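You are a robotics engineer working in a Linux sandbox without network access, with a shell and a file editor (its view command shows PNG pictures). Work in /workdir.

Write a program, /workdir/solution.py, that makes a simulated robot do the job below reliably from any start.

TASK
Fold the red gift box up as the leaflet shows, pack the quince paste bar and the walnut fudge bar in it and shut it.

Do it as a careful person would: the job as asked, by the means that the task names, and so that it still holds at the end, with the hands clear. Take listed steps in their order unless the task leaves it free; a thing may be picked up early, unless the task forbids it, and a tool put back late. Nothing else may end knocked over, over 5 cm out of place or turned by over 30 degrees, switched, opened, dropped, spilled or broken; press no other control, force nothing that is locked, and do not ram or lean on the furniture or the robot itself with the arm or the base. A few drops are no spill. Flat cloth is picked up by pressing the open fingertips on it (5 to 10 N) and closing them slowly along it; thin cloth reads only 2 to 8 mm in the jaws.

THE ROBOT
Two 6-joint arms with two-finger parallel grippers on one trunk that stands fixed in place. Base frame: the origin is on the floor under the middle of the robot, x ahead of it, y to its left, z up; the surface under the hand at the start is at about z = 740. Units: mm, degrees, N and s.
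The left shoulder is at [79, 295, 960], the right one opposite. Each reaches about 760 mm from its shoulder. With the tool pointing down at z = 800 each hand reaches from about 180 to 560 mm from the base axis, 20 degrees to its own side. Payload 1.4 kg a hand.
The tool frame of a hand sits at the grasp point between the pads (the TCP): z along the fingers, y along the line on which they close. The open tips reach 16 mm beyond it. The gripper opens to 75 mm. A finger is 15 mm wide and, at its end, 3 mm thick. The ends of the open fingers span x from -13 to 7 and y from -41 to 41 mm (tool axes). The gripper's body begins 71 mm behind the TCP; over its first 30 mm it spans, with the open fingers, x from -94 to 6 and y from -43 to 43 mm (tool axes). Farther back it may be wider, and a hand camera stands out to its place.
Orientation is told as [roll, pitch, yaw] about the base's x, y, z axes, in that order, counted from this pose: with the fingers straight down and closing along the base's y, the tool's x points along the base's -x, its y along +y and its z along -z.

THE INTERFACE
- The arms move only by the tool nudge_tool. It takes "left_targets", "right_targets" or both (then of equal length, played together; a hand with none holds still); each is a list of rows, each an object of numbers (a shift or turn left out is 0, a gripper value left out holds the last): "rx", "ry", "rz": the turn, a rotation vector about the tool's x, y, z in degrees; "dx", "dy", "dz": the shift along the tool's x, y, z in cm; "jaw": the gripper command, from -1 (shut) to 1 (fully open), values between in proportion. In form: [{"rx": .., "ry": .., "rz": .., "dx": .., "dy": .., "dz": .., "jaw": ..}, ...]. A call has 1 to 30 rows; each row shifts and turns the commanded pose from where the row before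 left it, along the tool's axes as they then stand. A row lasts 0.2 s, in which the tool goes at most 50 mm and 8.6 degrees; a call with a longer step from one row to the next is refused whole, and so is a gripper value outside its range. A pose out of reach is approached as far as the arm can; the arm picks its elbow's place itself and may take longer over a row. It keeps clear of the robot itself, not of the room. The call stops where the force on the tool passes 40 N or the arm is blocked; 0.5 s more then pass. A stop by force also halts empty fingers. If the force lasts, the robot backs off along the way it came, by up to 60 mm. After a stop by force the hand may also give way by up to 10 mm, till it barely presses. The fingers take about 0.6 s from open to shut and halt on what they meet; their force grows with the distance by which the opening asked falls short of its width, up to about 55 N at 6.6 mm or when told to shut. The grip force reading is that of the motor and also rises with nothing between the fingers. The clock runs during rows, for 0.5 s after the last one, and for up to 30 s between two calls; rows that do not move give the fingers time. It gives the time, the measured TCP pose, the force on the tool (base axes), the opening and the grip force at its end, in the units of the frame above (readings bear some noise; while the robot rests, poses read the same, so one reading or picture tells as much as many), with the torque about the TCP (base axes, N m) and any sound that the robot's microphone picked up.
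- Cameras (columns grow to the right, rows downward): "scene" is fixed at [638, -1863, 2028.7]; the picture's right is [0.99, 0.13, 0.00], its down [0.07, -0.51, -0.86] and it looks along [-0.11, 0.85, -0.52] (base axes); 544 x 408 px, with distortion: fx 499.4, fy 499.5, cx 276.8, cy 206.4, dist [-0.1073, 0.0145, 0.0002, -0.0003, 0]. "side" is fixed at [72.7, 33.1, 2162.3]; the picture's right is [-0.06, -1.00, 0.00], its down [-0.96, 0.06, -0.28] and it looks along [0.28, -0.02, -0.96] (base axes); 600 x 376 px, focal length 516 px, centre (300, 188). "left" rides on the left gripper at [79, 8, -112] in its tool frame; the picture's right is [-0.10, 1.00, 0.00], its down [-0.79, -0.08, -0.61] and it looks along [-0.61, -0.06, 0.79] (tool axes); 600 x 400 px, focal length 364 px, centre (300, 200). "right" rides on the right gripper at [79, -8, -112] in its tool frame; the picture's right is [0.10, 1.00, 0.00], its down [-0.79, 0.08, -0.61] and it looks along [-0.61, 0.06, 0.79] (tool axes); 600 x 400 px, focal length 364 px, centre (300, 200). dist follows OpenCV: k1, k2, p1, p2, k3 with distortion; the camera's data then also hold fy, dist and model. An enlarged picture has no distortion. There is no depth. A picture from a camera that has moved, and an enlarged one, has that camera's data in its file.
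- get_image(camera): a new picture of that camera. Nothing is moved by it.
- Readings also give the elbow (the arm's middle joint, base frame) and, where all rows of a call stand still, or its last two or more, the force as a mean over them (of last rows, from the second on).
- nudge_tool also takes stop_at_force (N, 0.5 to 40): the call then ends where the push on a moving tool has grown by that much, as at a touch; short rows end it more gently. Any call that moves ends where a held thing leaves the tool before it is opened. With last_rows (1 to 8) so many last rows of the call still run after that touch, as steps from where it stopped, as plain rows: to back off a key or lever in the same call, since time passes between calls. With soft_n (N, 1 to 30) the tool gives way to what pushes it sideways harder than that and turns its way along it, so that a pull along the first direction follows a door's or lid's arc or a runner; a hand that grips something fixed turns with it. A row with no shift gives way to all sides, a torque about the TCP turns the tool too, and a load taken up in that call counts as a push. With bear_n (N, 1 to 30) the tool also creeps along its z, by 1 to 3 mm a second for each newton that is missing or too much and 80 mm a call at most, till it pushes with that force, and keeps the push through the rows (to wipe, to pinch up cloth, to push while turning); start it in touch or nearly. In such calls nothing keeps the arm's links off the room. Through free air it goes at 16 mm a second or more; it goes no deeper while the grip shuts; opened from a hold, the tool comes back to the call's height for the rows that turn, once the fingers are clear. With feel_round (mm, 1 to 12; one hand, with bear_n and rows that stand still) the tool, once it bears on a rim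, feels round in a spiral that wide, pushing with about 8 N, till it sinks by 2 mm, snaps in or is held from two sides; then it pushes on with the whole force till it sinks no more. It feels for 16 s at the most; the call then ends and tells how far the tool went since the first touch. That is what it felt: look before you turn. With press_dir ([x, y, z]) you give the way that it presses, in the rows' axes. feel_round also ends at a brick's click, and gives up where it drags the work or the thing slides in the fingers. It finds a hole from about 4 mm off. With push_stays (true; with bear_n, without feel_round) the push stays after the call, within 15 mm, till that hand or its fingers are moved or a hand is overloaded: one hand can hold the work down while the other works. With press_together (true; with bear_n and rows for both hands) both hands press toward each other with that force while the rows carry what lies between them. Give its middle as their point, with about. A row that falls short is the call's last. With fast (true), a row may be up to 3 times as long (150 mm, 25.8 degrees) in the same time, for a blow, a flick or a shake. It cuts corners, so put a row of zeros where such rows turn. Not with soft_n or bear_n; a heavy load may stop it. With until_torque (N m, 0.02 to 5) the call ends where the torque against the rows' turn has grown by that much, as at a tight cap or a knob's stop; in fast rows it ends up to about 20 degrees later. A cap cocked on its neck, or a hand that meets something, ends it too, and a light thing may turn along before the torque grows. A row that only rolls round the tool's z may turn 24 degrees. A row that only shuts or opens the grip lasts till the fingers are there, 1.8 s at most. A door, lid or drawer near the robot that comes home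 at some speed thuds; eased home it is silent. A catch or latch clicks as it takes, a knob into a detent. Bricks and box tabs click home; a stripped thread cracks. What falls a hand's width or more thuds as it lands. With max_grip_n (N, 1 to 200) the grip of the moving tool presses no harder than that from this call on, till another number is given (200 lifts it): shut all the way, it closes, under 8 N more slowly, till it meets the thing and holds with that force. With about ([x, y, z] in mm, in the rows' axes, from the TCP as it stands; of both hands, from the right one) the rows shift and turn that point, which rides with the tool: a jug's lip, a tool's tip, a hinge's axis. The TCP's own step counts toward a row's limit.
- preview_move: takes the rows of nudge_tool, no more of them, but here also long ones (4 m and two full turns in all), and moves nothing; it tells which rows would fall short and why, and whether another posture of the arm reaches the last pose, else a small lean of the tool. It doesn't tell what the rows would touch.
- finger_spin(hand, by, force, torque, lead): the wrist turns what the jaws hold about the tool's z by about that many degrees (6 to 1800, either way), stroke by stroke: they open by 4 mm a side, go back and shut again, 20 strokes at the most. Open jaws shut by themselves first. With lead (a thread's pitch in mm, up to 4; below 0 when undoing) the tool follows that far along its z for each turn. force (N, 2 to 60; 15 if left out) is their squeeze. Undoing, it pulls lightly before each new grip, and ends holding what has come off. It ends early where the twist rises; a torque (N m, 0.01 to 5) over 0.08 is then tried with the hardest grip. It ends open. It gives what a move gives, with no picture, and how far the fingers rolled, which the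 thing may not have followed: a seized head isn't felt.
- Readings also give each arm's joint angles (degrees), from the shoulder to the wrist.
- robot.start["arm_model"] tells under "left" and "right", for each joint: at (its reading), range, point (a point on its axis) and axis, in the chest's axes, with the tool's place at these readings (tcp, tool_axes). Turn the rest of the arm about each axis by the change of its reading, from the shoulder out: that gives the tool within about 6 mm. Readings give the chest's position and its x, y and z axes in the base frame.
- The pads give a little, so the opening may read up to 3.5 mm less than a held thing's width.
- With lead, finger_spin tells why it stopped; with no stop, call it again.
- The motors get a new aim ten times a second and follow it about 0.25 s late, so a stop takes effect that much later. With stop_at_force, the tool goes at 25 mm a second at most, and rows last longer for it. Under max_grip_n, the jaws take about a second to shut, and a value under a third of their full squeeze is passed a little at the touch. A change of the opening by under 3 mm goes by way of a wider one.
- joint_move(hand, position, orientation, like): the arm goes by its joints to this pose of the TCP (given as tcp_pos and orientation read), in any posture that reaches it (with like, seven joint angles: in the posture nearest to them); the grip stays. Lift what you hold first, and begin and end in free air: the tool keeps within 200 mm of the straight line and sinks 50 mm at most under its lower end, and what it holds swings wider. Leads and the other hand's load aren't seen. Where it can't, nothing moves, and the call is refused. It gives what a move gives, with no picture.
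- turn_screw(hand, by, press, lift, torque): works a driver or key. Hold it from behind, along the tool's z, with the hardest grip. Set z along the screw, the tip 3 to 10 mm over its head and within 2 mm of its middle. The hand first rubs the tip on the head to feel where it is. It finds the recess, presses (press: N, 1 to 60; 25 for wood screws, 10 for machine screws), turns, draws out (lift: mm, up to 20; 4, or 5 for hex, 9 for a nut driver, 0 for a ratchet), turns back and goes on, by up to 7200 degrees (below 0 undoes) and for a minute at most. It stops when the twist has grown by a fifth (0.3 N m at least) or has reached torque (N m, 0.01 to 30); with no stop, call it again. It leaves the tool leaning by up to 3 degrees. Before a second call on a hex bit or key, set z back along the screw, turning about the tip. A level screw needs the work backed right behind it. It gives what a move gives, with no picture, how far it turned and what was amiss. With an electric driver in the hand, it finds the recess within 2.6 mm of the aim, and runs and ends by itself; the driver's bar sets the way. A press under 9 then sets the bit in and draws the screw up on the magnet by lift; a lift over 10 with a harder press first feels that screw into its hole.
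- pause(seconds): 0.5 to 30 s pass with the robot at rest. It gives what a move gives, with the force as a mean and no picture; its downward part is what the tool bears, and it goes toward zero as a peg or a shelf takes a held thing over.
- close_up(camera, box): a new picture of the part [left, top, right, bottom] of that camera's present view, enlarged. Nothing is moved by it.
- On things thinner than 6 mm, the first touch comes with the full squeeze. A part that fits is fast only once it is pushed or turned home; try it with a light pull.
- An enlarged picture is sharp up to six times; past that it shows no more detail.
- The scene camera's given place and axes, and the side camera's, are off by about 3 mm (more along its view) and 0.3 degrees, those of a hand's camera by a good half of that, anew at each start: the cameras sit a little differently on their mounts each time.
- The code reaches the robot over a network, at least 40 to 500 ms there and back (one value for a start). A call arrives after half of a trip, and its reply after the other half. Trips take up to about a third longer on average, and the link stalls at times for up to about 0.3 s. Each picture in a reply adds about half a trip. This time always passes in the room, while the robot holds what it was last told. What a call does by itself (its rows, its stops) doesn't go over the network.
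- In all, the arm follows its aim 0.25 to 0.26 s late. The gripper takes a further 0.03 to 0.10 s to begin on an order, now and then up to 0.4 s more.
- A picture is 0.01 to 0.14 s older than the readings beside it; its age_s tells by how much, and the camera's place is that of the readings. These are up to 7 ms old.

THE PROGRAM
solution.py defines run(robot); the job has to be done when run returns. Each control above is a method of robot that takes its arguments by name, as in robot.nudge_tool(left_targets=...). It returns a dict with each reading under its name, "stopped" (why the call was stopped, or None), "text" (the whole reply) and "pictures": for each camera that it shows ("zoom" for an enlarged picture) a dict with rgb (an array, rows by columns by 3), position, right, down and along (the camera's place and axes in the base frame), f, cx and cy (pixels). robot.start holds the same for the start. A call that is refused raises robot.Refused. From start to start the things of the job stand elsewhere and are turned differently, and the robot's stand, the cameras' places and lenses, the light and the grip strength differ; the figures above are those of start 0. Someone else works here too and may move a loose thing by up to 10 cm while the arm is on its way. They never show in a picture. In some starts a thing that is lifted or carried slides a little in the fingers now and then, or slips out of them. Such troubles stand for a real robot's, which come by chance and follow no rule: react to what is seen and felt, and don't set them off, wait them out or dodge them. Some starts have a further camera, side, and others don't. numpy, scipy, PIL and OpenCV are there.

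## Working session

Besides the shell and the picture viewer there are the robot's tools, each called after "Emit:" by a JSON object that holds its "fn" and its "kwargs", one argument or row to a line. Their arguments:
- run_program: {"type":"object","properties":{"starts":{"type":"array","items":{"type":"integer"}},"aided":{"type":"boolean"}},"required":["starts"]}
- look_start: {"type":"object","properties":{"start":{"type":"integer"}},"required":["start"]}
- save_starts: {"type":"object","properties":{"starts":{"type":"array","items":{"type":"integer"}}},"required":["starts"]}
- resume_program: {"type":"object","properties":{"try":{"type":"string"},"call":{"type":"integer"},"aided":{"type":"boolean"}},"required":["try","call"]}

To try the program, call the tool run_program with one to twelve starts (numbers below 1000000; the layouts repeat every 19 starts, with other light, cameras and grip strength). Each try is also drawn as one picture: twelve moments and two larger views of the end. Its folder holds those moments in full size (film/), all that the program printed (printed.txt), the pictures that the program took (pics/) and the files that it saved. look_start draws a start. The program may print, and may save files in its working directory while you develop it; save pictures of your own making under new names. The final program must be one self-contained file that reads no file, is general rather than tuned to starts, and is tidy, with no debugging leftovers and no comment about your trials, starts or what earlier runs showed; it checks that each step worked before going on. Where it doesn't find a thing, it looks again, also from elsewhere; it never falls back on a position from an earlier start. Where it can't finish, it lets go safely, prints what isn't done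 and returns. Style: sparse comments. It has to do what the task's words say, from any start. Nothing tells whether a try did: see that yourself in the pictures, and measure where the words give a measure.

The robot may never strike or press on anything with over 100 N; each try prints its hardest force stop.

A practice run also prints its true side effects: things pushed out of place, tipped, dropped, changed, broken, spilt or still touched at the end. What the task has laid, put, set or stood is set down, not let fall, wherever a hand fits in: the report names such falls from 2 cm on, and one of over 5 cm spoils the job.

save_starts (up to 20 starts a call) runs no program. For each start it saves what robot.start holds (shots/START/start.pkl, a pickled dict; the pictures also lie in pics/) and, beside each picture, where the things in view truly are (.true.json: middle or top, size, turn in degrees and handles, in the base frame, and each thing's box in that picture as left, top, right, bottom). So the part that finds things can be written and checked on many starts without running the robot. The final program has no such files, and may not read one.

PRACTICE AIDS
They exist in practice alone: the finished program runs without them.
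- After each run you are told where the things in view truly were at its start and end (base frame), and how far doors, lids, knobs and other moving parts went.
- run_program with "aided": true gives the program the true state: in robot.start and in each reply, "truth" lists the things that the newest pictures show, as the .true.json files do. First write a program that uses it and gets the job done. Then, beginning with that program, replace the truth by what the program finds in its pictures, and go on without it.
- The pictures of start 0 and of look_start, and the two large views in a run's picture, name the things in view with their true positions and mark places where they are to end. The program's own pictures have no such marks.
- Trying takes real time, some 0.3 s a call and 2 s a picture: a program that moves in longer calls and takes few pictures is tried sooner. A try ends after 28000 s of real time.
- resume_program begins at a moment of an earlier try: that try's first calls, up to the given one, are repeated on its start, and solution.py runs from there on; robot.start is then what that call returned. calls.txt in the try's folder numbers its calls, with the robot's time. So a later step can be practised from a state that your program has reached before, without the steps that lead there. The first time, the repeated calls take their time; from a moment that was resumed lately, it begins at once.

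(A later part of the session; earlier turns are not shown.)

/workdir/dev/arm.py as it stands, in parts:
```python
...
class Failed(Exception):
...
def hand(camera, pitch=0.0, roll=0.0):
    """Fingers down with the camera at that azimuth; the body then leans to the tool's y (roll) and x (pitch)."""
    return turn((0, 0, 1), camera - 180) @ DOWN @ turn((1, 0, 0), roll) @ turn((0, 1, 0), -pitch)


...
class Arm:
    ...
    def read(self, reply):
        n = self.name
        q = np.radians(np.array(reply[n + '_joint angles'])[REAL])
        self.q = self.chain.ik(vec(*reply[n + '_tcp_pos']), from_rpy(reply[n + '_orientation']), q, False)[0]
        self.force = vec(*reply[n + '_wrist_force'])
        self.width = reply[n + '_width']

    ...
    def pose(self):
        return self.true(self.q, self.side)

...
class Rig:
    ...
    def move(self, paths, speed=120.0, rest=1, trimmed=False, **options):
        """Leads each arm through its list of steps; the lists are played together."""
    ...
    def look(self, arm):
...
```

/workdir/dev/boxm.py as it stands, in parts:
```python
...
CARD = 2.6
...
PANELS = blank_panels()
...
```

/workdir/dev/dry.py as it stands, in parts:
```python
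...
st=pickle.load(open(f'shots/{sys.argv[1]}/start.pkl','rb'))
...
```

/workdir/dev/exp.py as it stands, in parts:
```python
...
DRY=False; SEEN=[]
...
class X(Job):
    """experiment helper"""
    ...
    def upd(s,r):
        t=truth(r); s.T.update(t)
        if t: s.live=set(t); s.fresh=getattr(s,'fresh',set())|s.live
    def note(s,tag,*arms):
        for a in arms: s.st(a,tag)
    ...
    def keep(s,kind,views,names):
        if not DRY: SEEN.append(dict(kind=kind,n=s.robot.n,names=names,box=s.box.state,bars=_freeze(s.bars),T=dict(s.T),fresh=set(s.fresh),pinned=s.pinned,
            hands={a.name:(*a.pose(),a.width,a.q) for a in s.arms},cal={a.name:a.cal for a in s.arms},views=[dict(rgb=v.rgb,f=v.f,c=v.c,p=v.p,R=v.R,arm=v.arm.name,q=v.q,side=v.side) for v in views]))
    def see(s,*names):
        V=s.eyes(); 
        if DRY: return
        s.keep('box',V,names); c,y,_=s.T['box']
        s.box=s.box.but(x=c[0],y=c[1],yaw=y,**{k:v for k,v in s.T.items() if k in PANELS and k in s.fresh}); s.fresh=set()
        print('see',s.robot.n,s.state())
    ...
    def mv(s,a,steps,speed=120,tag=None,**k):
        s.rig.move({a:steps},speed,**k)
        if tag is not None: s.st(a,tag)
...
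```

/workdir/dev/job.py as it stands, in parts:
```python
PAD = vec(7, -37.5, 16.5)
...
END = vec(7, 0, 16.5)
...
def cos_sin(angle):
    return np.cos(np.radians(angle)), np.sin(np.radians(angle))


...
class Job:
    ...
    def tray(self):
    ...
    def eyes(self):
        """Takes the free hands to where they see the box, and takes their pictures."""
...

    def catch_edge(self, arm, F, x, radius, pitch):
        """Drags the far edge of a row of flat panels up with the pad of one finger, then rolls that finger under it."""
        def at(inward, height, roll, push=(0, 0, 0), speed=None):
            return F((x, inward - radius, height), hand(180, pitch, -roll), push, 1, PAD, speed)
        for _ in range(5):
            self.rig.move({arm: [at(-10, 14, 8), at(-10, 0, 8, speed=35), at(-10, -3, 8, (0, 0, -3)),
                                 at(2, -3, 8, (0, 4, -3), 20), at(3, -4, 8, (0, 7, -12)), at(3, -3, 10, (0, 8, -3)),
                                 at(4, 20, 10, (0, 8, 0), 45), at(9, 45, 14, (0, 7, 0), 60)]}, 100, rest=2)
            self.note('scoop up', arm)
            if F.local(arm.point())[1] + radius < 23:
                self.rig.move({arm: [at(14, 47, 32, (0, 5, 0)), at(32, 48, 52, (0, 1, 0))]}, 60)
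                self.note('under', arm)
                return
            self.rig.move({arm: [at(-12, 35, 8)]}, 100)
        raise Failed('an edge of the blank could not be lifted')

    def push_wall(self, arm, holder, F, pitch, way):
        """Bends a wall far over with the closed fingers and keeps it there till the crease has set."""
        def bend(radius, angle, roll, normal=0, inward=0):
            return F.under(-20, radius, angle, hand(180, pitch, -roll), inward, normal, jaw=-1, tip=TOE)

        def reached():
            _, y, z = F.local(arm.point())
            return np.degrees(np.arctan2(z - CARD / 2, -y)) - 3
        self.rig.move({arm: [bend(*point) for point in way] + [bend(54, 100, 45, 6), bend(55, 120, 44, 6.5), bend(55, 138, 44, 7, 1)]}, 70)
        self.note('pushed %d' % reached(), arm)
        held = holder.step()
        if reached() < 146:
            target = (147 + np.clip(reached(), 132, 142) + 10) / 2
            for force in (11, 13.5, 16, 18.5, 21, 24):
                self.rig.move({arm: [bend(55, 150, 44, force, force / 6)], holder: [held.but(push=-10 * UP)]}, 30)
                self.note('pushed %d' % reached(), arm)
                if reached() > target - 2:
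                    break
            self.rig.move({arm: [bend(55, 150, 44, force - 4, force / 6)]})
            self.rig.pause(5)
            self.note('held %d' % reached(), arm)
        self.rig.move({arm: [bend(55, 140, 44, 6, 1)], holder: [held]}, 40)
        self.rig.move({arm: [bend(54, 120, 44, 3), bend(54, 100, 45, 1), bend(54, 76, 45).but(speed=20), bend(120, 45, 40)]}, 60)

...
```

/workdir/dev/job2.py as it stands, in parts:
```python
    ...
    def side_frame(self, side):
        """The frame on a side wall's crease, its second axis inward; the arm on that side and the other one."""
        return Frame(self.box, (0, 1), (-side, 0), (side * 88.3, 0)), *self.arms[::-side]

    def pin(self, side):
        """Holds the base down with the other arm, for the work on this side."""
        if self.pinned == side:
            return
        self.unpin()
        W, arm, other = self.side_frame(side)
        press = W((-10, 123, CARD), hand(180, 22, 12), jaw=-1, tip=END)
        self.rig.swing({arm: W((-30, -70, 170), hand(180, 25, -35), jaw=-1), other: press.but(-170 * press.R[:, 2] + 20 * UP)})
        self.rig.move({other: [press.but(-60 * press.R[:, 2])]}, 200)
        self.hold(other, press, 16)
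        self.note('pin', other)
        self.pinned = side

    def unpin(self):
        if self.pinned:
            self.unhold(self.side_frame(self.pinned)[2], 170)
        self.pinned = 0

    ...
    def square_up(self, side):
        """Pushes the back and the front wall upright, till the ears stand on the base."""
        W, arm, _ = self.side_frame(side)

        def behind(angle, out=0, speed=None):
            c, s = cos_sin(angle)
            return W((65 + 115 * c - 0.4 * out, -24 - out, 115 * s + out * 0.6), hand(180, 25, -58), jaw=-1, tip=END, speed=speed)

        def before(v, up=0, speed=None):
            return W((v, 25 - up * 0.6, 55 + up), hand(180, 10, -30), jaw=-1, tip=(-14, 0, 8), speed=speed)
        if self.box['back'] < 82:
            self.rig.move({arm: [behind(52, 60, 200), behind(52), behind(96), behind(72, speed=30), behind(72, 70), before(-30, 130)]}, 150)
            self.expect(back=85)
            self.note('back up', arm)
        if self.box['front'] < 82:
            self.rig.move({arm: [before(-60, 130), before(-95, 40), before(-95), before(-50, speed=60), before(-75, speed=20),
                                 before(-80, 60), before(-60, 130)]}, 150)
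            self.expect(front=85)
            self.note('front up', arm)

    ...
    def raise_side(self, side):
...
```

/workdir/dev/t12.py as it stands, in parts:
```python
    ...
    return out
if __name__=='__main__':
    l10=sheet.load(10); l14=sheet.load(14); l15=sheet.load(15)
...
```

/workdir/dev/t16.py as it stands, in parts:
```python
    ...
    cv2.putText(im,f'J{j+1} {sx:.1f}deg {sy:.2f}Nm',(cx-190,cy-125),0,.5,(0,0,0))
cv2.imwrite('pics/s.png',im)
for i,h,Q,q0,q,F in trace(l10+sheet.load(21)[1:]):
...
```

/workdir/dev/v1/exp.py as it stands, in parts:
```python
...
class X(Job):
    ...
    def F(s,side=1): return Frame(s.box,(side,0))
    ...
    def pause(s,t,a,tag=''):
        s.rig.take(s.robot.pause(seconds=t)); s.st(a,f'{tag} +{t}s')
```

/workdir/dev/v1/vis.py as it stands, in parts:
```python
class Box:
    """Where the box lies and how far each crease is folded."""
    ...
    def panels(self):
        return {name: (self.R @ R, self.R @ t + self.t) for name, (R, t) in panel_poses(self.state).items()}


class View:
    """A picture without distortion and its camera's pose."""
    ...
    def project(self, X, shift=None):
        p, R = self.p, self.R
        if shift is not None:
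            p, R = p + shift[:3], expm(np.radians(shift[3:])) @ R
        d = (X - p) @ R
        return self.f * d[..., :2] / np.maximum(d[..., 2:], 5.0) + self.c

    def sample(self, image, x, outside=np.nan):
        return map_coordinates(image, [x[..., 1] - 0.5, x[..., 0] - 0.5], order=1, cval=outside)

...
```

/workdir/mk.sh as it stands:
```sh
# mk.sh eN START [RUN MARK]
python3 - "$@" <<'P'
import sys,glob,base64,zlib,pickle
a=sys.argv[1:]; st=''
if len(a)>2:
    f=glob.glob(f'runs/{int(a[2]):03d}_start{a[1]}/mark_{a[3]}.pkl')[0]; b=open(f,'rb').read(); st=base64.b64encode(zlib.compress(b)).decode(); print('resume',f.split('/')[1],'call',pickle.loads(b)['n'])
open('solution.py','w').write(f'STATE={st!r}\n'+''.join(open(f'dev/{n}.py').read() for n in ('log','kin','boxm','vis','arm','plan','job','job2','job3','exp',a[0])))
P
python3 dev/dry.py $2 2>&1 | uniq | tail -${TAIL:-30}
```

```bash
cd /workdir; sed -E 's/ (wing[LR]|tuck)=[-0-9.]+//g' runs/076_start0/printed.txt | cut -c1-190 | head -75
```

```text
MARK S 43 t 0.0 real 0
hold l 45 tip (33 -72 1) err (-3 1 -1) F (2 -3 26) w0.2 |  box 427,30,741 -172 0
scoop up r 46 tip (32 273 45) err (-2 2 0) F (1 5 -2) w75.0 | back=6 lid=8 box 427,30,742 -172 0
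under r 47 tip (27 250 50) err (3 3 -2) F (3 0 1) w75.0 | box 427,30,742 -172 0
whole r 48 tip (32 151 241) err (-2 8 -6) F (-1 0 -2) w75.0 |  box 427,30,742 -172 0
hold l 51 tip (24 -12 1) err (3 0 -1) F (3 -7 24) w0.2 | box 424,31,741 -172 0
curl top r 52 tip (34 12 209) err (-6 8 2) F (4 4 -2) w75.0 |  box 424,31,741 -171 0
curl off r 53 tip (24 172 25) err (7 1 2) F (4 -2 1) w0.1 | box 424,31,741 -171 0
pushed 150 r 54 tip (26 14 22) err (-9 2 17) F (3 2 1) w0.1 |  box 424,31,741 -171 0
back off r 57 tip (23 143 83) err (-3 -1 2) F (0 0 -2) w0.1 | box 424,31,741 -171 0
see 61 box 424,31,741 -171 0
hold l 63 tip (30 -75 0) err (0 2 -1) F (2 -3 26) w0.0 | box 424,30,741 -171 0
scoop up r 64 tip (32 272 45) err (-2 1 0) F (0 6 -2) w75.2 | back=6 lid=8 box 424,30,742 -171 0
under r 65 tip (30 254 46) err (0 -3 2) F (3 0 0) w75.2 | outerR=0.6 front=4 back=6 lid=6 box 424,31,745 -171 4
whole r 66 tip (33 164 237) err (-3 4 -1) F (0 2 -2) w75.2 | outerR=4 front=36 back=12 outerL=4 lid=10 box 423,41,773 -171 36
hold l 69 tip (21 -10 1) err (3 -1 -1) F (4 -8 24) w0.0 | outerR=0.7 front=14 back=14 outerL=0.8 lid=11 box 418,34,741 -170 0
curl top r 70 tip (30 16 210) err (-5 5 1) F (3 4 -1) w75.2 | outerR=0.7 front=14 back=93 outerL=0.8 lid=10 box 418,33,741 -170 0
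curl off r 71 tip (21 173 27) err (6 1 0) F (4 -1 2) w0.0 | outerR=0.7 front=14 back=43 outerL=0.8 lid=0.8 box 418,33,741 -170 0
pushed 138 r 72 tip (23 16 34) err (-8 0 5) F (5 6 6) w0.0 | front=14 bearR=-2.3 back=136 lid=0.6 bearL=-2.3 box 418,33,741 -170 0
pushed 145 r 73 tip (23 13 28) err (-9 -3 2) F (5 6 13) w0.0 | front=14 bearR=-12 back=141 lid=-6 bearL=-12 box 418,33,741 -170 0
pushed 147 r 74 tip (24 12 26) err (-9 -2 4) F (3 7 15) w0.0 | front=14 bearR=-18 back=143 lid=-8 bearL=-18 box 418,33,741 -170 0
held 147 r 76 tip (23 12 27) err (-9 -2 3) F (7 8 12) w0.0 | front=14 bearR=-20 back=144 lid=-9 bearL=-20 box 418,33,741 -170 0
back off r 79 tip (19 143 83) err (-2 -1 2) F (-1 0 -2) w0.0 | front=13 bearR=-8 back=83 bearL=-8 box 418,33,741 -170 0
see 83 front=13 bearR=-8 back=83 box 418,33,741 -170 0
MARK back 83 t 216.0 real 208
hold r 87 tip (39 24 -5) err (-4 1 4) F (2 0 18) w0.0 | front=13 bearR=-8 back=74 bearL=-8 box 418,33,741 -170 0
pushed 133 l 88 tip (28 -14 39) err (-8 0 0) F (5 -6 6) w0.0 | fearR=-4 front=137 bearR=-8 back=74 fearL=-4 bearL=-8 box 418,33,741 -170 0
pushed 142 l 89 tip (28 -9 32) err (-8 2 -2) F (5 -7 15) w0.0 | fearR=-21 front=145 bearR=-8 back=74 fearL=-21 bearL=-8 box 418,33,741 -170 0
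pushed 145 l 90 tip (28 -8 29) err (-8 1 1) F (4 -8 14) w0.0 | fearR=-32 front=149 bearR=-8 back=74 fearL=-32 bearL=-8 box 418,33,741 -170 0
held 146 l 92 tip (28 -7 28) err (-8 0 1) F (4 -4 10) w0.0 | fearR=-43 front=151 bearR=-8 back=74 fearL=-43 bearL=-8 box 418,33,741 -170 0
front off l 96 tip (22 -141 86) err (-2 1 0) F (0 0 -2) w0.0 | fearR=-22 front=89 bearR=-8 back=73 fearL=-22 box 418,33,741 -170 0
see 99 fearR=-22 front=89 bearR=-8 back=73 fearL=-22 box 418,33,741 -170 0
MARK walls 99 t 254.0 real 276
gripped r 101 tip (46 -55 46) err (-1 0 2) F (0 -1 4) w2.4 | fearR=-22 front=89 bearR=-8 back=73 fearL=-22 bearL=-8 box 418,35,741 -170 0
turned r 102 tip (46 -54 46) err (-2 0 2) F (-1 3 2) w2.4 | fearR=-22 front=90 bearR=-8 back=73 fearL=-22 bearL=-8 box 426,0,742 -89 0
see 106 fearR=-22 fearL=-22 bearL=-8 box 426,0,741 -89 0
MARK A 106 t 271.5 real 309
pin l 109 tip (-36 -11 0) err (1 1 0) F (-2 -4 24) w0.0 | fearR=-22 front=89 back=73 fearL=-22 bearL=-8 box 426,0,741 -89 0
bearR r 111 tip (54 44 26) err (0 -7 -2) F (1 -3 3) w0.1 | fearR=-22 front=89 bearR=144 back=59 fearL=-22 bearL=-8 box 426,0,741 -89 0
bearR off r 112 tip (178 29 78) err (-1 2 1) F (0 0 -2) w0.1 | fearR=-22 front=89 bearR=84 back=66 fearL=-22 bearL=-8 box 426,0,741 -89 0
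fearR r 114 tip (54 -36 24) err (5 10 0) F (1 2 -1) w0.1 | fearR=154 front=76 bearR=84 back=66 fearL=-22 bearL=-8 box 427,0,741 -89 0
fearR off r 115 tip (178 -26 80) err (-1 1 -1) F (-1 -1 -2) w0.1 | fearR=90 front=76 bearR=84 back=66 fearL=-22 bearL=-8 box 427,0,741 -89 0
see 117 fearR=90 front=76 bearR=84 back=66 fearL=-22 bearL=-8 box 427,-1,741 -89 0
MARK earsR 117 t 310.6 real 379
pin r 121 tip (36 -12 -6) err (-1 3 5) F (1 -2 22) w0.1 | fearR=90 front=76 bearR=84 back=66 fearL=-22 bearL=-8 box 426,0,741 -89 0
bearL l 123 tip (-55 49 27) err (2 -7 -3) F (-2 -3 2) w0.0 | fearR=90 front=76 bearR=84 back=59 fearL=-22 bearL=148 box 426,0,741 -89 0
bearL off l 124 tip (-177 32 77) err (1 3 2) F (0 0 -2) w0.0 | fearR=90 front=76 bearR=84 back=65 fearL=-22 bearL=86 box 426,0,741 -89 0
fearL l 126 tip (-54 -37 24) err (-5 8 -1) F (1 3 -3) w0.0 | fearR=90 front=77 bearR=84 back=65 fearL=158 bearL=86 box 426,0,741 -89 0
fearL off l 127 tip (-178 -31 81) err (2 2 -2) F (1 -1 -3) w0.0 | fearR=90 front=77 bearR=84 back=65 fearL=93 bearL=86 box 426,0,741 -89 0
see 129 fearR=90 front=77 bearR=84 back=65 fearL=93 bearL=86 box 427,0,741 -89 0
MARK earsL 129 t 352.3 real 455
back up l 131 tip (-142 -36 184) err (1 6 1) F (0 -2 -2) w0.1 | fearR=90 front=77 bearR=84 back=73 fearL=93 bearL=86 box 427,0,741 -89 0
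front up l 132 tip (-143 -64 188) err (2 4 -3) F (1 1 -2) w0.1 | fearR=90 front=90 bearR=84 back=73 fearL=93 bearL=86 box 427,0,741 -89 0
scoop up l 134 tip (-182 -11 50) err (-33 6 -5) F (-1 0 -2) w74.5 | fearR=90 front=90 bearR=84 back=73 fearL=93 bearL=86 topL=1.6 innerL=-1.2 box 427,0,741 -89 0
scoop up l 136 tip (-197 -7 50) err (-18 2 -5) F (-4 -1 -1) w74.9 | fearR=90 front=90 bearR=84 back=73 fearL=93 outerL=7 bearL=86 topL=24 innerL=16 box 427,0,741 -89 0
scoop up l 138 tip (-191 -8 51) err (-23 3 -6) F (-2 0 -2) w75.0 | fearR=90 front=90 bearR=84 back=73 fearL=93 outerL=9 bearL=86 topL=27 innerL=16 box 427,0,741 -89 0
scoop up l 140 tip (-188 -7 52) err (-27 2 -7) F (-2 -1 -2) w75.0 | fearR=90 front=90 bearR=84 back=73 fearL=93 outerL=11 bearL=86 topL=27 innerL=16 box 427,0,741 -89 0
scoop up l 142 tip (-187 -8 52) err (-28 3 -7) F (-3 0 -3) w75.0 | fearR=90 front=90 bearR=84 back=73 fearL=93 outerL=11 bearL=86 topL=28 innerL=16 box 427,0,741 -89 0
Starting over: an edge of the blank could not be lifted
see 148 fearR=90 bearR=84 fearL=93 bearL=86 topL=11 innerL=3 box 427,0,741 -89 0
pin r 151 tip (34 -13 -6) err (1 3 5) F (1 -1 22) w0.0 | fearR=90 front=90 bearR=84 back=73 fearL=93 bearL=86 box 427,0,741 -89 0
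see 153 fearR=90 front=90 bearR=84 back=73 fearL=93 bearL=86 box 427,0,741 -89 0
back up l 155 tip (-143 -35 187) err (1 5 -2) F (0 0 -2) w0.3 | fearR=90 front=90 bearR=84 back=74 fearL=93 bearL=86 box 427,0,741 -89 0
scoop up l 157 tip (-187 -8 51) err (-27 3 -6) F (-1 0 -2) w74.8 | fearR=90 front=90 bearR=84 back=74 fearL=93 outerL=10 bearL=86 topL=29 innerL=15 box 427,0,741 -89 0
scoop up l 159 tip (-186 -8 52) err (-29 3 -7) F (-1 -1 -3) w74.5 | fearR=90 front=90 bearR=84 back=74 fearL=93 outerL=11 bearL=86 topL=29 innerL=15 box 427,0,741 -89 0
scoop up l 161 tip (-184 -9 51) err (-31 4 -6) F (-1 -1 -3) w74.5 | fearR=90 front=90 bearR=84 back=74 fearL=93 outerL=13 bearL=86 topL=29 innerL=14 box 427,0,741 -89 0
scoop up l 163 tip (-184 -9 51) err (-30 4 -6) F (-1 -1 -2) w74.5 | fearR=90 front=90 bearR=84 back=74 fearL=93 outerL=13 bearL=86 topL=29 innerL=14 box 427,0,741 -89 0
scoop up l 165 tip (-183 -9 51) err (-31 4 -6) F (0 0 -3) w74.5 | fearR=90 front=89 bearR=84 back=74 fearL=93 outerL=13 bearL=86 topL=29 innerL=14 box 427,1,741 -89 0
Starting over: an edge of the blank could not be lifted
see 171 fearR=90 bearR=84 fearL=93 bearL=86 topL=13 innerL=4 box 427,0,741 -89 0
pin r 174 tip (36 -16 -6) err (-1 6 5) F (3 -2 21) w0.0 | fearR=90 front=89 bearR=84 back=74 fearL=93 bearL=86 box 427,0,741 -89 0
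see 176 fearR=90 front=89 bearR=84 back=74 fearL=93 bearL=86 box 427,0,741 -89 0
back up l 178 tip (-144 -35 186) err (2 5 -1) F (-1 -1 -2) w0.0 | fearR=90 front=89 bearR=84 back=75 fearL=93 bearL=86 box 427,0,741 -89 0
scoop up l 180 tip (-184 -9 50) err (-31 4 -5) F (-1 0 -1) w74.8 | fearR=90 front=89 bearR=84 back=75 fearL=93 outerL=13 bearL=86 topL=29 innerL=14 box 427,0,741 -89 0
scoop up l 182 tip (-184 -9 51) err (-31 4 -6) F (0 1 -2) w74.8 | fearR=90 front=89 bearR=84 back=75 fearL=93 outerL=13 bearL=86 topL=29 innerL=14 box 427,0,741 -89 0
```

```bash
cd /workdir; for r in 049 050 051 052 053 054 055 056 057 058 061 062; do echo "--- $r"; sed -E 's/ (wing[LR]|tuck|inner[LR])=[-0-9.]+//g; s/rot \([^)]*\)//; s/ box .*//' runs/${r}_start17/printed.txt | grep -E "^(pushed|held|back|front|hold|bear|fear|pin|square|up)" | cut -c1-150 | head -22; done | head -120
```

```text
--- 049
--- 050
pinched l 124 tip (-84 2 27) err (1 -3 -5)  F (-1 0 7) w8.5 | topL=54 fearL=90 outerL=90 bearL=90 front=81 back=74 lid=19 bearR=72
--- 051
hold l 62 tip (-37 24 -2) err (3 2 1)  F (-2 0 23) w0.1 | bearL=-1.0 front=13 back=79 bearR=-1.0
pushed r 63 tip (-21 -15 35) err (2 3 3)  F (-3 -7 7) w0.0 | fearL=-6 bearL=-1.0 front=138 back=79 fearR=-6 bearR=-1.0
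pushed 11 r 64 tip (-22 -12 31) err (2 2 3)  F (-2 -7 9) w0.0 | fearL=-15 bearL=-1.0 front=142 back=79 fearR=-15 bearR=-1.0
pushed 15 r 65 tip (-22 -9 27) err (3 2 3)  F (-1 -7 13) w0.0 | fearL=-26 bearL=-1.0 front=146 back=79 fearR=-26 bearR=-1.0
pushed 20 r 66 tip (-23 -7 23) err (4 2 3)  F (-1 -11 18) w0.0 | fearL=-40 bearL=-1.0 front=150 back=78 fearR=-40 bearR=-1.0
--- 052
pushed l 53 tip (-22 18 35) err (3 -3 4)  F (0 5 7) w0.1 | bearL=-1.6 front=13 back=135 lid=-4 bearR=-1.6
pushed l 54 tip (-23 14 26) err (4 -7 1)  F (-2 8 23) w0.1 | bearL=-18 front=13 back=144 lid=-14 bearR=-18
held l 55 tip (-23 12 23) err (4 -5 5)  F (0 6 20) w0.1 | bearL=-39 front=13 back=150 lid=-22 bearR=-39
back off l 58 tip (-25 141 80) err (5 0 5)  F (0 0 -2) w0.1 | bearL=-17 front=13 back=86 lid=-7 bearR=-17
hold l 64 tip (-37 24 -1) err (2 2 1)  F (-2 1 18) w0.1 | bearL=-17 front=13 back=76 lid=-7 bearR=-17
pushed r 65 tip (-21 -17 33) err (2 4 6)  F (-3 -7 8) w0.0 | fearL=-5 bearL=-17 front=138 back=75 fearR=-5 lid=-7 bearR=-17
pushed r 66 tip (-23 -11 22) err (4 7 5)  F (-4 -13 22) w0.0 | fearL=-34 bearL=-17 front=150 back=75 fearR=-34 lid=-7 bearR=-17
held r 67 tip (-24 -8 15) err (4 3 12)  F (-3 -9 17) w0.0 | fearL=-76 bearL=-17 front=161 back=75 fearR=-76 lid=-7 bearR=-17
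front off r 71 tip (-26 -141 83) err (6 2 2)  F (2 1 -2) w0.0 | fearL=-42 bearL=-17 front=94 back=75 fearR=-42 lid=-7
--- 053
pin r 79 tip (30 -7 -5) err (4 5 4)  F (2 -5 25) w0.0 | fearL=-42 bearL=-17 front=90 back=73 fearR=-42 lid=-7 bearR=-17
bearL l 81 tip (-56 35 26) err (-1 -2 -2)  F (-2 -3 2) w0.1 | fearL=-42 bearL=140 front=90 back=70 fearR=-42 lid=-7 bearR=-17
bearL l 82 tip (-56 36 26) err (-2 -3 -2)  F (-2 -3 3) w0.1 | fearL=-42 bearL=140 front=90 back=70 fearR=-42 lid=-7 bearR=-16
bearL off l 83 tip (-178 27 76) err (2 3 3)  F (1 -2 -2) w0.1 | fearL=-42 bearL=82 front=90 back=71 fearR=-42 bearR=-16
fearL l 84 tip (-49 -42 24) err (-8 15 -1)  F (-1 5 -3) w0.1 | fearL=167 bearL=82 front=81 back=71 fearR=-42 lid=-7 bearR=-16
fearL l 85 tip (-49 -42 24) err (-8 15 0)  F (0 4 -1) w0.1 | fearL=168 bearL=82 front=81 back=71 fearR=-42 lid=-7 bearR=-16
fearL off l 86 tip (-176 -29 79) err (0 4 0)  F (1 -1 -1) w0.1 | fearL=99 bearL=82 front=81 back=71 fearR=-42 lid=-7 bearR=-16
back up l 87 tip (-114 57 112) err (2 -4 2)  F (-2 5 -2) w0.1 | fearL=99 bearL=82 front=81 back=93 fearR=-42 lid=-4 bearR=-16
front up l 88 tip (-61 -58 57) err (-1 8 -2)  F (-1 -6 3) w0.1 | fearL=98 bearL=82 front=93 back=86 fearR=-42 lid=-6 bearR=-16
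squared l 89 tip (-159 -29 172) err (1 -2 -2)  F (1 0 -2) w0.1 | fearL=98 bearL=82 front=92 back=86 fearR=-42 lid=-6 bearR=-16
--- 054
pinched l 109 tip (-84 -4 24) err (0 -2 -2)  F (1 1 8) w8.4 | topL=70 fearL=90 outerL=90 bearL=90 front=86 back=83 fearR=-42 bearR=-16
--- 055
pinched l 109 tip (-84 -6 24) err (0 -1 -2)  F (0 0 6) w8.7 g25 | topL=69 fearL=90 outerL=90 bearL=90 front=86 back=83 fearR=-42 bearR=-16
--- 056
--- 057
pin l 123 tip (-32 -7 -2) err (-1 4 2)  F (-4 -6 27) w0.2 g39 | topL=79 fearL=90 outerL=90 bearL=89 front=86 back=83 fearR=-42 lid=-6
bearR r 125 tip (53 38 25) err (0 -5 -1)  F (2 -3 1) w0.0 g35 | topL=79 fearL=90 outerL=90 bearL=89 front=86 back=83 fearR=-42 bearR=158
bearR r 126 tip (53 39 25) err (0 -6 -1)  F (1 -3 2) w0.0 g35 | topL=79 fearL=90 outerL=90 bearL=89 front=86 back=83 fearR=-42 bearR=159
bearR off r 127 tip (178 24 78) err (-2 3 1)  F (-1 0 -2) w0.0 g36 | topL=79 fearL=90 outerL=90 bearL=89 front=86 back=83 bearR=93
--- 058
bearR r 125 tip (53 39 25) err (0 -6 -1)  F (1 -3 3) w0.0 g36 | topL=79 fearL=90 outerL=90 bearL=89 front=86 back=83 fearR=-42 bearR=159
bearR r 126 tip (53 40 25) err (0 -6 -1)  F (1 -3 2) w0.0 g35 | topL=79 fearL=90 outerL=90 bearL=89 front=86 back=83 fearR=-42 bearR=160
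bearR off r 127 tip (178 27 78) err (-2 3 1)  F (0 -1 -1) w0.0 g36 | topL=79 fearL=90 outerL=90 bearL=89 front=86 back=83 bearR=94
fearR r 128 tip (50 -41 25) err (8 13 -1)  F (0 4 -2) w0.0 g36 | topL=79 fearL=89 outerL=90 bearL=89 front=85 back=83 fearR=167 lid=-6 bearR=94
fearR r 129 tip (50 -41 25) err (7 13 -1)  F (0 5 -3) w0.0 g35 | topL=79 fearL=89 outerL=90 bearL=89 front=85 back=83 fearR=167 lid=-6 bearR=94
fearR off r 130 tip (175 -30 76) err (1 3 3)  F (-1 1 -2) w0.0 g35 | topL=79 fearL=89 outerL=90 bearL=89 front=85 back=83 fearR=98 bearR=94
pinched r 149 tip (86 -13 25) err (-2 4 5)  F (-3 2 0) w2.6 g7 | topL=79 fearL=89 outerL=90 bearL=89 front=85 back=83 fearR=90 topR=10 bearR=94
--- 061
--- 062
pinched r 151 tip (81 -3 25) err (4 -2 1)  F (-2 4 0) w19.8 g4 | topL=79 outerL=90 front=85 back=83 fearR=89 lid=-6 outerR=89 topR=86 bearR=90
held r 167 tip (42 58 120) err (-7 -7 -4)  F (4 3 3) w23.8 g0 | topL=79 outerL=90 front=85 back=85 fearR=88 lid=-9 topR=48 bearR=89
```

```bash
cd /workdir; python3 - <<'P'
s=open('dev/job.py').read()
a=s.index('    def catch_edge'); b=s.index('    def push_wall')
s=s[:a]+'''    def covered(self, arm):
        """Whether card lies over the tip of the finger that works."""
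        view, (p, R) = self.rig.look(arm), arm.pose()
        spots = [arm.tip + (-x, 2 * np.sign(arm.tip[1]), -z) for x in (0, 3) for z in (5, 7, 9)]
        self.keep('covered', [view], spots)
        return np.median(view.sample(view.red, view.project(p + spots @ R.T))) > 0.4 or DRY

    def catch_edge(self, arm, F, x, radius, pitch):
        """Gets a finger under the far edge of a row of flat panels.

        The first stroke drags the edge up by friction, which leaves a gap that the second one finds."""
        def at(inward, height, roll, push=(0, 0, 0), speed=None):
            return F((x, inward - radius, height), hand(180, pitch, -roll), push, 1, PAD, speed)
        for _ in range(4):
            self.rig.move({arm: [at(-10, 14, 8), at(-10, 0, 8, speed=35), at(-10, -3, 8, (0, 0, -3)), at(2, -3, 8, (0, 4, -3), 20),
                                 at(3, -4, 8, (0, 7, -12)), at(3, -3, 10, (0, 7, -3)), at(4, 20, 8, (0, 7, 0), 45), at(9, 45, 8, (0, 6, 0), 60)]}, 100)
            self.note('scoop up', arm)
            self.rig.move({arm: [at(3, 18, 8, (0, 3, 0), 60), at(-10, 18, 8, speed=40)]}, 100)
            self.note('scoop', arm)
            self.rig.move({arm: [at(-10, 8, 12), at(-10, -3, 12, (0, 0, -3), 35), at(2, -3, 12, (0, 4, -3), 20), at(3, -3, 12, (0, 7, -1)),
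                                 at(3, 0, 19, (0, 7, 0), 30), at(3, 4, 28, (0, 7, 0.5), 30), at(3, 9, 36, (0, 7, 1.5), 30),
                                 at(6, 20, 46, (0, 5, 1), 50), at(28, 35, 54, (0, 1, 0), 60)]}, 100)
            self.note('under', arm)
            if self.covered(arm):
                return
            self.rig.move({arm: [at(-12, 30, 8)]}, 100)
        raise Failed('an edge of the blank could not be lifted')

'''+s[b:]
open('dev/job.py','w').write(s)
P
cat > dev/e32.py <<'P'
def go(robot):
    s=X(robot); side=-1
    W, arm, _ = s.side_frame(side)
    def behind(angle, out=0, speed=None):
        c, s = cos_sin(angle)
        return W((65 + 115 * c - 0.4 * out, -24 - out, 115 * s + out * 0.6), hand(180, 25, -58), jaw=-1, tip=END, speed=speed)
    s.mv(arm,[behind(52, 60, 200), behind(52)],150,'a')
    for a in (75,88,96,104): s.mv(arm,[behind(a)],150,str(a)); s.st(_)
    s.rig.look(arm)
    for a in (88,72): s.mv(arm,[behind(a)],30,str(a))
    s.mv(arm,[behind(72,70)],150,'off')
    s.raise_side(side)
    s.see()
P
sh mk.sh e32 0 76 earsL | tail -12
```

```text
resume 076_start0 call 129
sim time 41.40000000000004
```

Emit:
{"fn": "resume_program", "kwargs": {
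  "try": "076_start0",
  "call": 129,
  "aided": true
}}

```text
start 0: the program ran to its end; ended at 392 s after 18 calls; force stops 0; side effects: gift box is still touched; picture: runs/077_start0/film.png
truly, at the start (base frame, mm): red gift box middle [435.0, 115.0, 741.0], turned 162.0 degrees; quince paste bar middle [457.0, 444.0, 749.0], turned -89.0 degrees; red gift box inside top [434.0, 111.0, 743.0], turned 162.0 degrees; walnut fudge bar middle [436.0, -278.0, 749.0], turned -136.0 degrees; red gift box right front ear middle [358.0, 230.0, 741.0], turned to -0.0 degrees (shut 90.0, open 0.0); red gift box right wall top middle [286.0, 163.0, 741.0], turned to 0.0 degrees (shut 90.0, open 0.0); red gift box right outer wall middle [320.0, 152.0, 741.0], turned to -0.0 degrees (shut 90.0, open 0.0); red gift box right inner wall middle [252.0, 174.0, 741.0], turned to 0.0 degrees (shut 90.0, open 0.0); red gift box front wall middle [462.0, 197.0, 741.0], turned to 0.0 degrees (shut 90.0, open 0.0); red gift box right back ear middle [305.0, 68.0, 741.0], turned to 0.0 degrees (shut 90.0, open 0.0); red gift box back wall middle [408.0, 33.0, 741.0], turned to -0.0 degrees (shut 90.0, open 0.0); red gift box right lid wing middle [286.0, -17.0, 741.0], turned to 0.0 degrees (shut 90.0, open 0.0); red gift box left front ear middle [565.0, 163.0, 741.0], turned to -0.0 degrees (shut 90.0, open 0.0); red gift box left outer wall middle [550.0, 78.0, 741.0], turned to -0.0 degrees (shut 90.0, open 0.0); red gift box lid middle [382.0, -48.0, 741.0], turned to -0.0 degrees (shut 90.0, open 0.0); red gift box left back ear middle [512.0, 1.0, 741.0], turned to 0.0 degrees (shut 90.0, open 0.0)
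truly, at the end (base frame, mm): red gift box middle [427.0, 1.0, 741.0], turned -89.0 degrees; quince paste bar middle [457.0, 444.0, 749.0], turned -89.0 degrees; red gift box inside top [431.0, 1.0, 743.0], turned -89.0 degrees; walnut fudge bar middle [385.0, -399.0, 749.0], turned 163.0 degrees; red gift box right front ear middle [390.0, -84.0, 777.0], turned to 90.0 degrees (shut 90.0, open 0.0); red gift box right back ear middle [461.0, -86.0, 775.0], turned to 83.4 degrees (shut 90.0, open 0.0); red gift box front wall middle [365.0, 0.0, 773.0], turned to 76.8 degrees (shut 90.0, open 0.0); red gift box back wall middle [484.0, 2.0, 774.0], turned to 84.2 degrees (shut 90.0, open 0.0); red gift box right outer wall middle [428.0, -120.0, 742.0], turned to 0.1 degrees (shut 90.0, open 0.0); red gift box right wall top middle [429.0, -156.0, 742.0], turned to -0.0 degrees (shut 90.0, open 0.0); red gift box left front ear middle [388.0, 84.0, 777.0], turned to 92.9 degrees (shut 90.0, open 0.0); red gift box lid middle [491.0, 2.0, 858.0], turned to 1.1 degrees (shut 90.0, open 0.0); red gift box left back ear middle [459.0, 88.0, 775.0], turned to 86.5 degrees (shut 90.0, open 0.0); red gift box right lid wing middle [493.0, -99.0, 858.0], turned to 0.0 degrees (shut 90.0, open 0.0); red gift box left inner wall middle [424.0, 161.0, 817.0], turned to 1.4 degrees (shut 90.0, open 0.0); red gift box right inner wall middle [429.0, -191.0, 742.0], turned to -0.0 degrees (shut 90.0, open 0.0)
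truly, parts that move: red gift box right front ear turns from 90 (shut) to 0 (open) degrees: -0 at the start, -44.5 to 153.6 on the way, 90 at the end; red gift box right wall top turns from 90 (shut) to 0 (open) degrees: 0 at the start, 0 to 0 on the way, -0 at the end; red gift box right outer wall turns from 90 (shut) to 0 (open) degrees: -0 at the start, -0 to 3.9 on the way, 0.1 at the end; red gift box right inner wall turns from 90 (shut) to 0 (open) degrees: 0 at the start, 0 to 0 on the way, -0 at the end; red gift box front wall turns from 90 (shut) to 0 (open) degrees: 0 at the start, 0 to 151.1 on the way, 76.8 at the end; red gift box right back ear turns from 90 (shut) to 0 (open) degrees: 0 at the start, -20.9 to 143 on the way, 83.4 at the end; red gift box back wall turns from 90 (shut) to 0 (open) degrees: -0 at the start, -0.3 to 144 on the way, 84.2 at the end; red gift box right lid wing turns from 90 (shut) to 0 (open) degrees: 0 at the start, 0 to 0 on the way, 0 at the end
 | fearR=90 front=77 bearR=83 back=78 fearL=93 bearL=86 wingL=1.4 box 426,1,741 -89 0
 r 131 tip (36 -13 -6) err (1 4 5) F (2 -2 20) w0.1 | fearR=90 front=77 bearR=83 back=78 fearL=93 bearL=86 wingL=1.4 box 426,1,741 -89 0
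88 l 132 tip (-116 70 110) err (4 0 5) F (-2 4 -2) w0.0 | fearR=90 front=77 bearR=83 back=87 fearL=93 bearL=86 wingL=5 box 426,1,741 -89 0
 r 132 tip (36 -13 -6) err (1 4 5) F (2 -2 21) w0.1 | fearR=90 front=77 bearR=83 back=87 fearL=93 bearL=86 wingL=5 box 426,1,741 -89 0
96 l 133 tip (-116 58 111) err (5 -4 3) F (0 6 -2) w0.0 | fearR=90 front=77 bearR=83 back=86 fearL=93 lid=0.5 bearL=86 wingL=16 box 426,1,741 -89 0
 r 133 tip (36 -13 -6) err (1 4 5) F (3 -2 21) w0.1 | fearR=90 front=77 bearR=83 back=86 fearL=93 lid=0.5 bearL=86 wingL=16 box 426,1,741 -89 0
104 l 134 tip (-115 45 112) err (3 -7 0) F (-1 5 -3) w0.0 | fearR=90 front=77 bearR=83 back=86 fearL=93 lid=1.3 bearL=86 wingL=29 box 426,1,741 -89 0
 r 134 tip (36 -13 -6) err (1 4 5) F (3 -3 21) w0.1 | fearR=90 front=77 bearR=83 back=86 fearL=93 lid=1.3 bearL=86 wingL=29 box 426,1,741 -89 0
88 l 136 tip (-112 70 116) err (1 0 -1) F (1 -5 1) w0.0 | fearR=90 front=77 bearR=83 back=85 fearL=93 lid=1.2 bearL=86 wingL=12 box 426,1,741 -89 0
72 l 137 tip (-111 100 111) err (0 1 -2) F (0 -4 1) w0.0 | fearR=90 front=77 bearR=83 back=84 fearL=93 lid=1.2 bearL=86 wingL=12 box 426,1,741 -89 0
off l 138 tip (-182 70 151) err (0 4 0) F (-1 4 -1) w0.0 | fearR=90 front=77 bearR=83 back=84 fearL=93 lid=1.2 bearL=86 wingL=12 box 426,1,741 -89 0
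scoop up l 140 tip (-208 -5 49) err (-6 1 -4) F (-5 0 -2) w74.9 | fearR=90 front=77 bearR=83 back=84 fearL=93 outerL=9 bearL=86 topL=14 wingL=12 innerL=13 box 426,1,741 -89 0
scoop l 141 tip (-232 -5 18) err (-1 1 0) F (1 4 -1) w74.7 | fearR=90 front=77 bearR=83 back=84 fearL=93 lid=1.2 bearL=86 innerL=0.6 box 426,1,741 -89 0
under l 142 tip (-194 -6 35) err (-1 2 0) F (0 1 2) w74.7 | fearR=90 front=77 bearR=83 back=84 fearL=93 outerL=14 bearL=86 topL=8 wingL=12 innerL=7 box 426,1,741 -89 0
side 90 l 144 tip (-83 -10 119) err (-6 6 -4) F (-1 -1 -2) w29.9 | fearR=90 front=77 bearR=83 back=84 fearL=93 outerL=88 lid=1.1 bearL=89 topL=6 wingL=12 innerL=6 box 426,1,741 -89 0
side off l 145 tip (-217 -6 155) err (0 2 -1) F (0 0 -1) w29.9 | fearR=90 front=77 bearR=83 back=84 fearL=93 lid=1.1 bearL=86 wingL=12 innerL=1.4 box 426,1,741 -89 0
see 147 fearR=90 front=77 bearR=83 back=84 fearL=93 lid=1.1 bearL=86 innerL=1.4 box 427,1,741 -89 0
real time 100.5 calls 147
```

```bash
cd /workdir; cat dev/lib.py; cat > dev/show.py <<'P'
"""show.py RUN kind [indices]: contact sheet of recorded views with the true model drawn in"""
import sys,glob,pickle,numpy as np,cv2
exec(open('dev/lib.py').read())
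def load(run):
    return pickle.load(open(glob.glob(f'runs/{run}*/seen.pkl')[0],'rb'))
def mkview(d):
    v=View(dict(rgb=d['rgb'],f=d['f'],cx=d['c'][0],cy=d['c'][1],position=d['p'],right=d['R'][:,0],down=d['R'][:,1],along=d['R'][:,2])); v.name=d['arm']; return v
def truebox(e):
    c,y,_=e['T']['box']; return Box(c[0],c[1],y,**{k:v for k,v in e['T'].items() if k in PANELS})
def wire(im,v,box,shift=None,col=(0,255,255),k=1):
    for name,(R,t) in box.panels().items():
        P=np.array([(u,w,CARD/2) for u,w in PANELS[name][3]])@R.T+t
        cv2.polylines(im,[np.int32((v.project(P,shift)*k-.5)*8)],True,col,1,cv2.LINE_AA,3)
def sheet(ims,cols=3,out='pics/s.png'):
    h,w=ims[0].shape[:2]; ims=ims+[np.zeros_like(ims[0])]*(-len(ims)%cols)
    cv2.imwrite(out,np.vstack([np.hstack(ims[i:i+cols]) for i in range(0,len(ims),cols)])[...,::-1])
if __name__=='__main__':
    S=[e for e in load(sys.argv[1]) if e['kind'] in sys.argv[2].split(',')]
    if len(sys.argv)>3: S=[S[int(i)] for i in sys.argv[3].split(',')]
    ims=[]
    for i,e in enumerate(S):
        for d in e['views']:
            v=mkview(d); im=v.rgb.copy()
            if e['kind']=='covered':
                p,R=e['hands'][v.name][:2]
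                for x in v.project(p+np.array(e['names'])@R.T): cv2.circle(im,tuple(np.int32(x)),1,(0,255,0),-1)
            elif len(sys.argv)<5: wire(im,v,truebox(e))
            cv2.putText(im,f"{i} n{e['n']} {v.name}",(5,15),0,.5,(0,255,0),1); ims.append(im)
    sheet(ims,min(3,len(ims)))
P
python3 dev/show.py 077 covered,box
```

```text
import sys,pickle,json,glob,time
sys.path.insert(0,'/workdir/dev'); import sheet
for _f in ('kin','boxm','vis','arm','plan','geo'): exec(compile(open(f'/workdir/dev/{_f}.py').read(),_f,'exec'))
np.set_printoptions(precision=1,suppress=True,linewidth=170)
def shot(s):
    st=pickle.load(open(f'/workdir/shots/{s}/start.pkl','rb'))
    return st,{t['name']:t for f in glob.glob(f'/workdir/shots/{s}/pics/*.true.json') for t in json.load(open(f))['things']}
def overlay(view,box,shift=None):
    im=view.rgb.copy()
    for n,(R,t) in box.panels().items():
        x=view.project(np.array([(u,v,CARD/2) for u,v in PANELS[n][3]])@R.T+t,shift)
        cv2.polylines(im,[np.int32(np.clip(x-.5,-2e4,2e4)*8)],True,(0,255,0),1,cv2.LINE_AA,3)
    return im
```

View /workdir/pics/s.png

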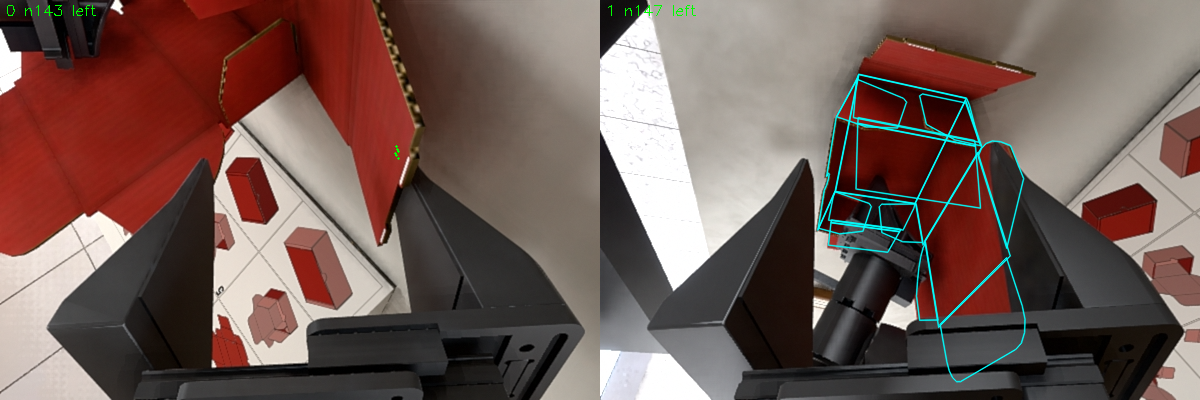

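```bash
cd /workdir; python3 - <<'P'
s=open('dev/job2.py').read()
s=s.replace("press = W((-10, 123, CARD), hand(180, 22, 12), jaw=-1, tip=END)","press = W((-13, 123, CARD), hand(180, 27, 12), jaw=-1, tip=END)")
s=s.replace("""[behind(52, 60, 200), behind(52), behind(96), behind(72, speed=30), behind(72, 70), before(-30, 130)]}, 150)
""","""[behind(52, 60, 200), behind(52), behind(96)]}, 150)
            self.rig.pause(5)
            self.note('back held', arm)
            self.rig.move({arm: [behind(72, speed=30), behind(72, 70), before(-30, 130)]}, 150)
""")
open('dev/job2.py','w').write(s)
s=open('dev/exp.py').read()
s=s.replace("""        V=s.eyes(); 
""","""        s.fresh=set(); V=s.eyes(); s.fresh=set(s.live)|getattr(s,'prev',set()) if len(V)>1 else set(s.live)
""").replace("if t: s.live=set(t);","if t: s.prev=s.live; s.live=set(t);")
open('dev/exp.py','w').write(s)
P
cat > dev/e33.py <<'P'
def go(robot):
    s=X(robot); s.unpin(); s.tray()
P
sh mk.sh e33 0 76 earsL | tail -12
```

```text
resume 076_start0 call 129
sim time 341.59999999999286
```

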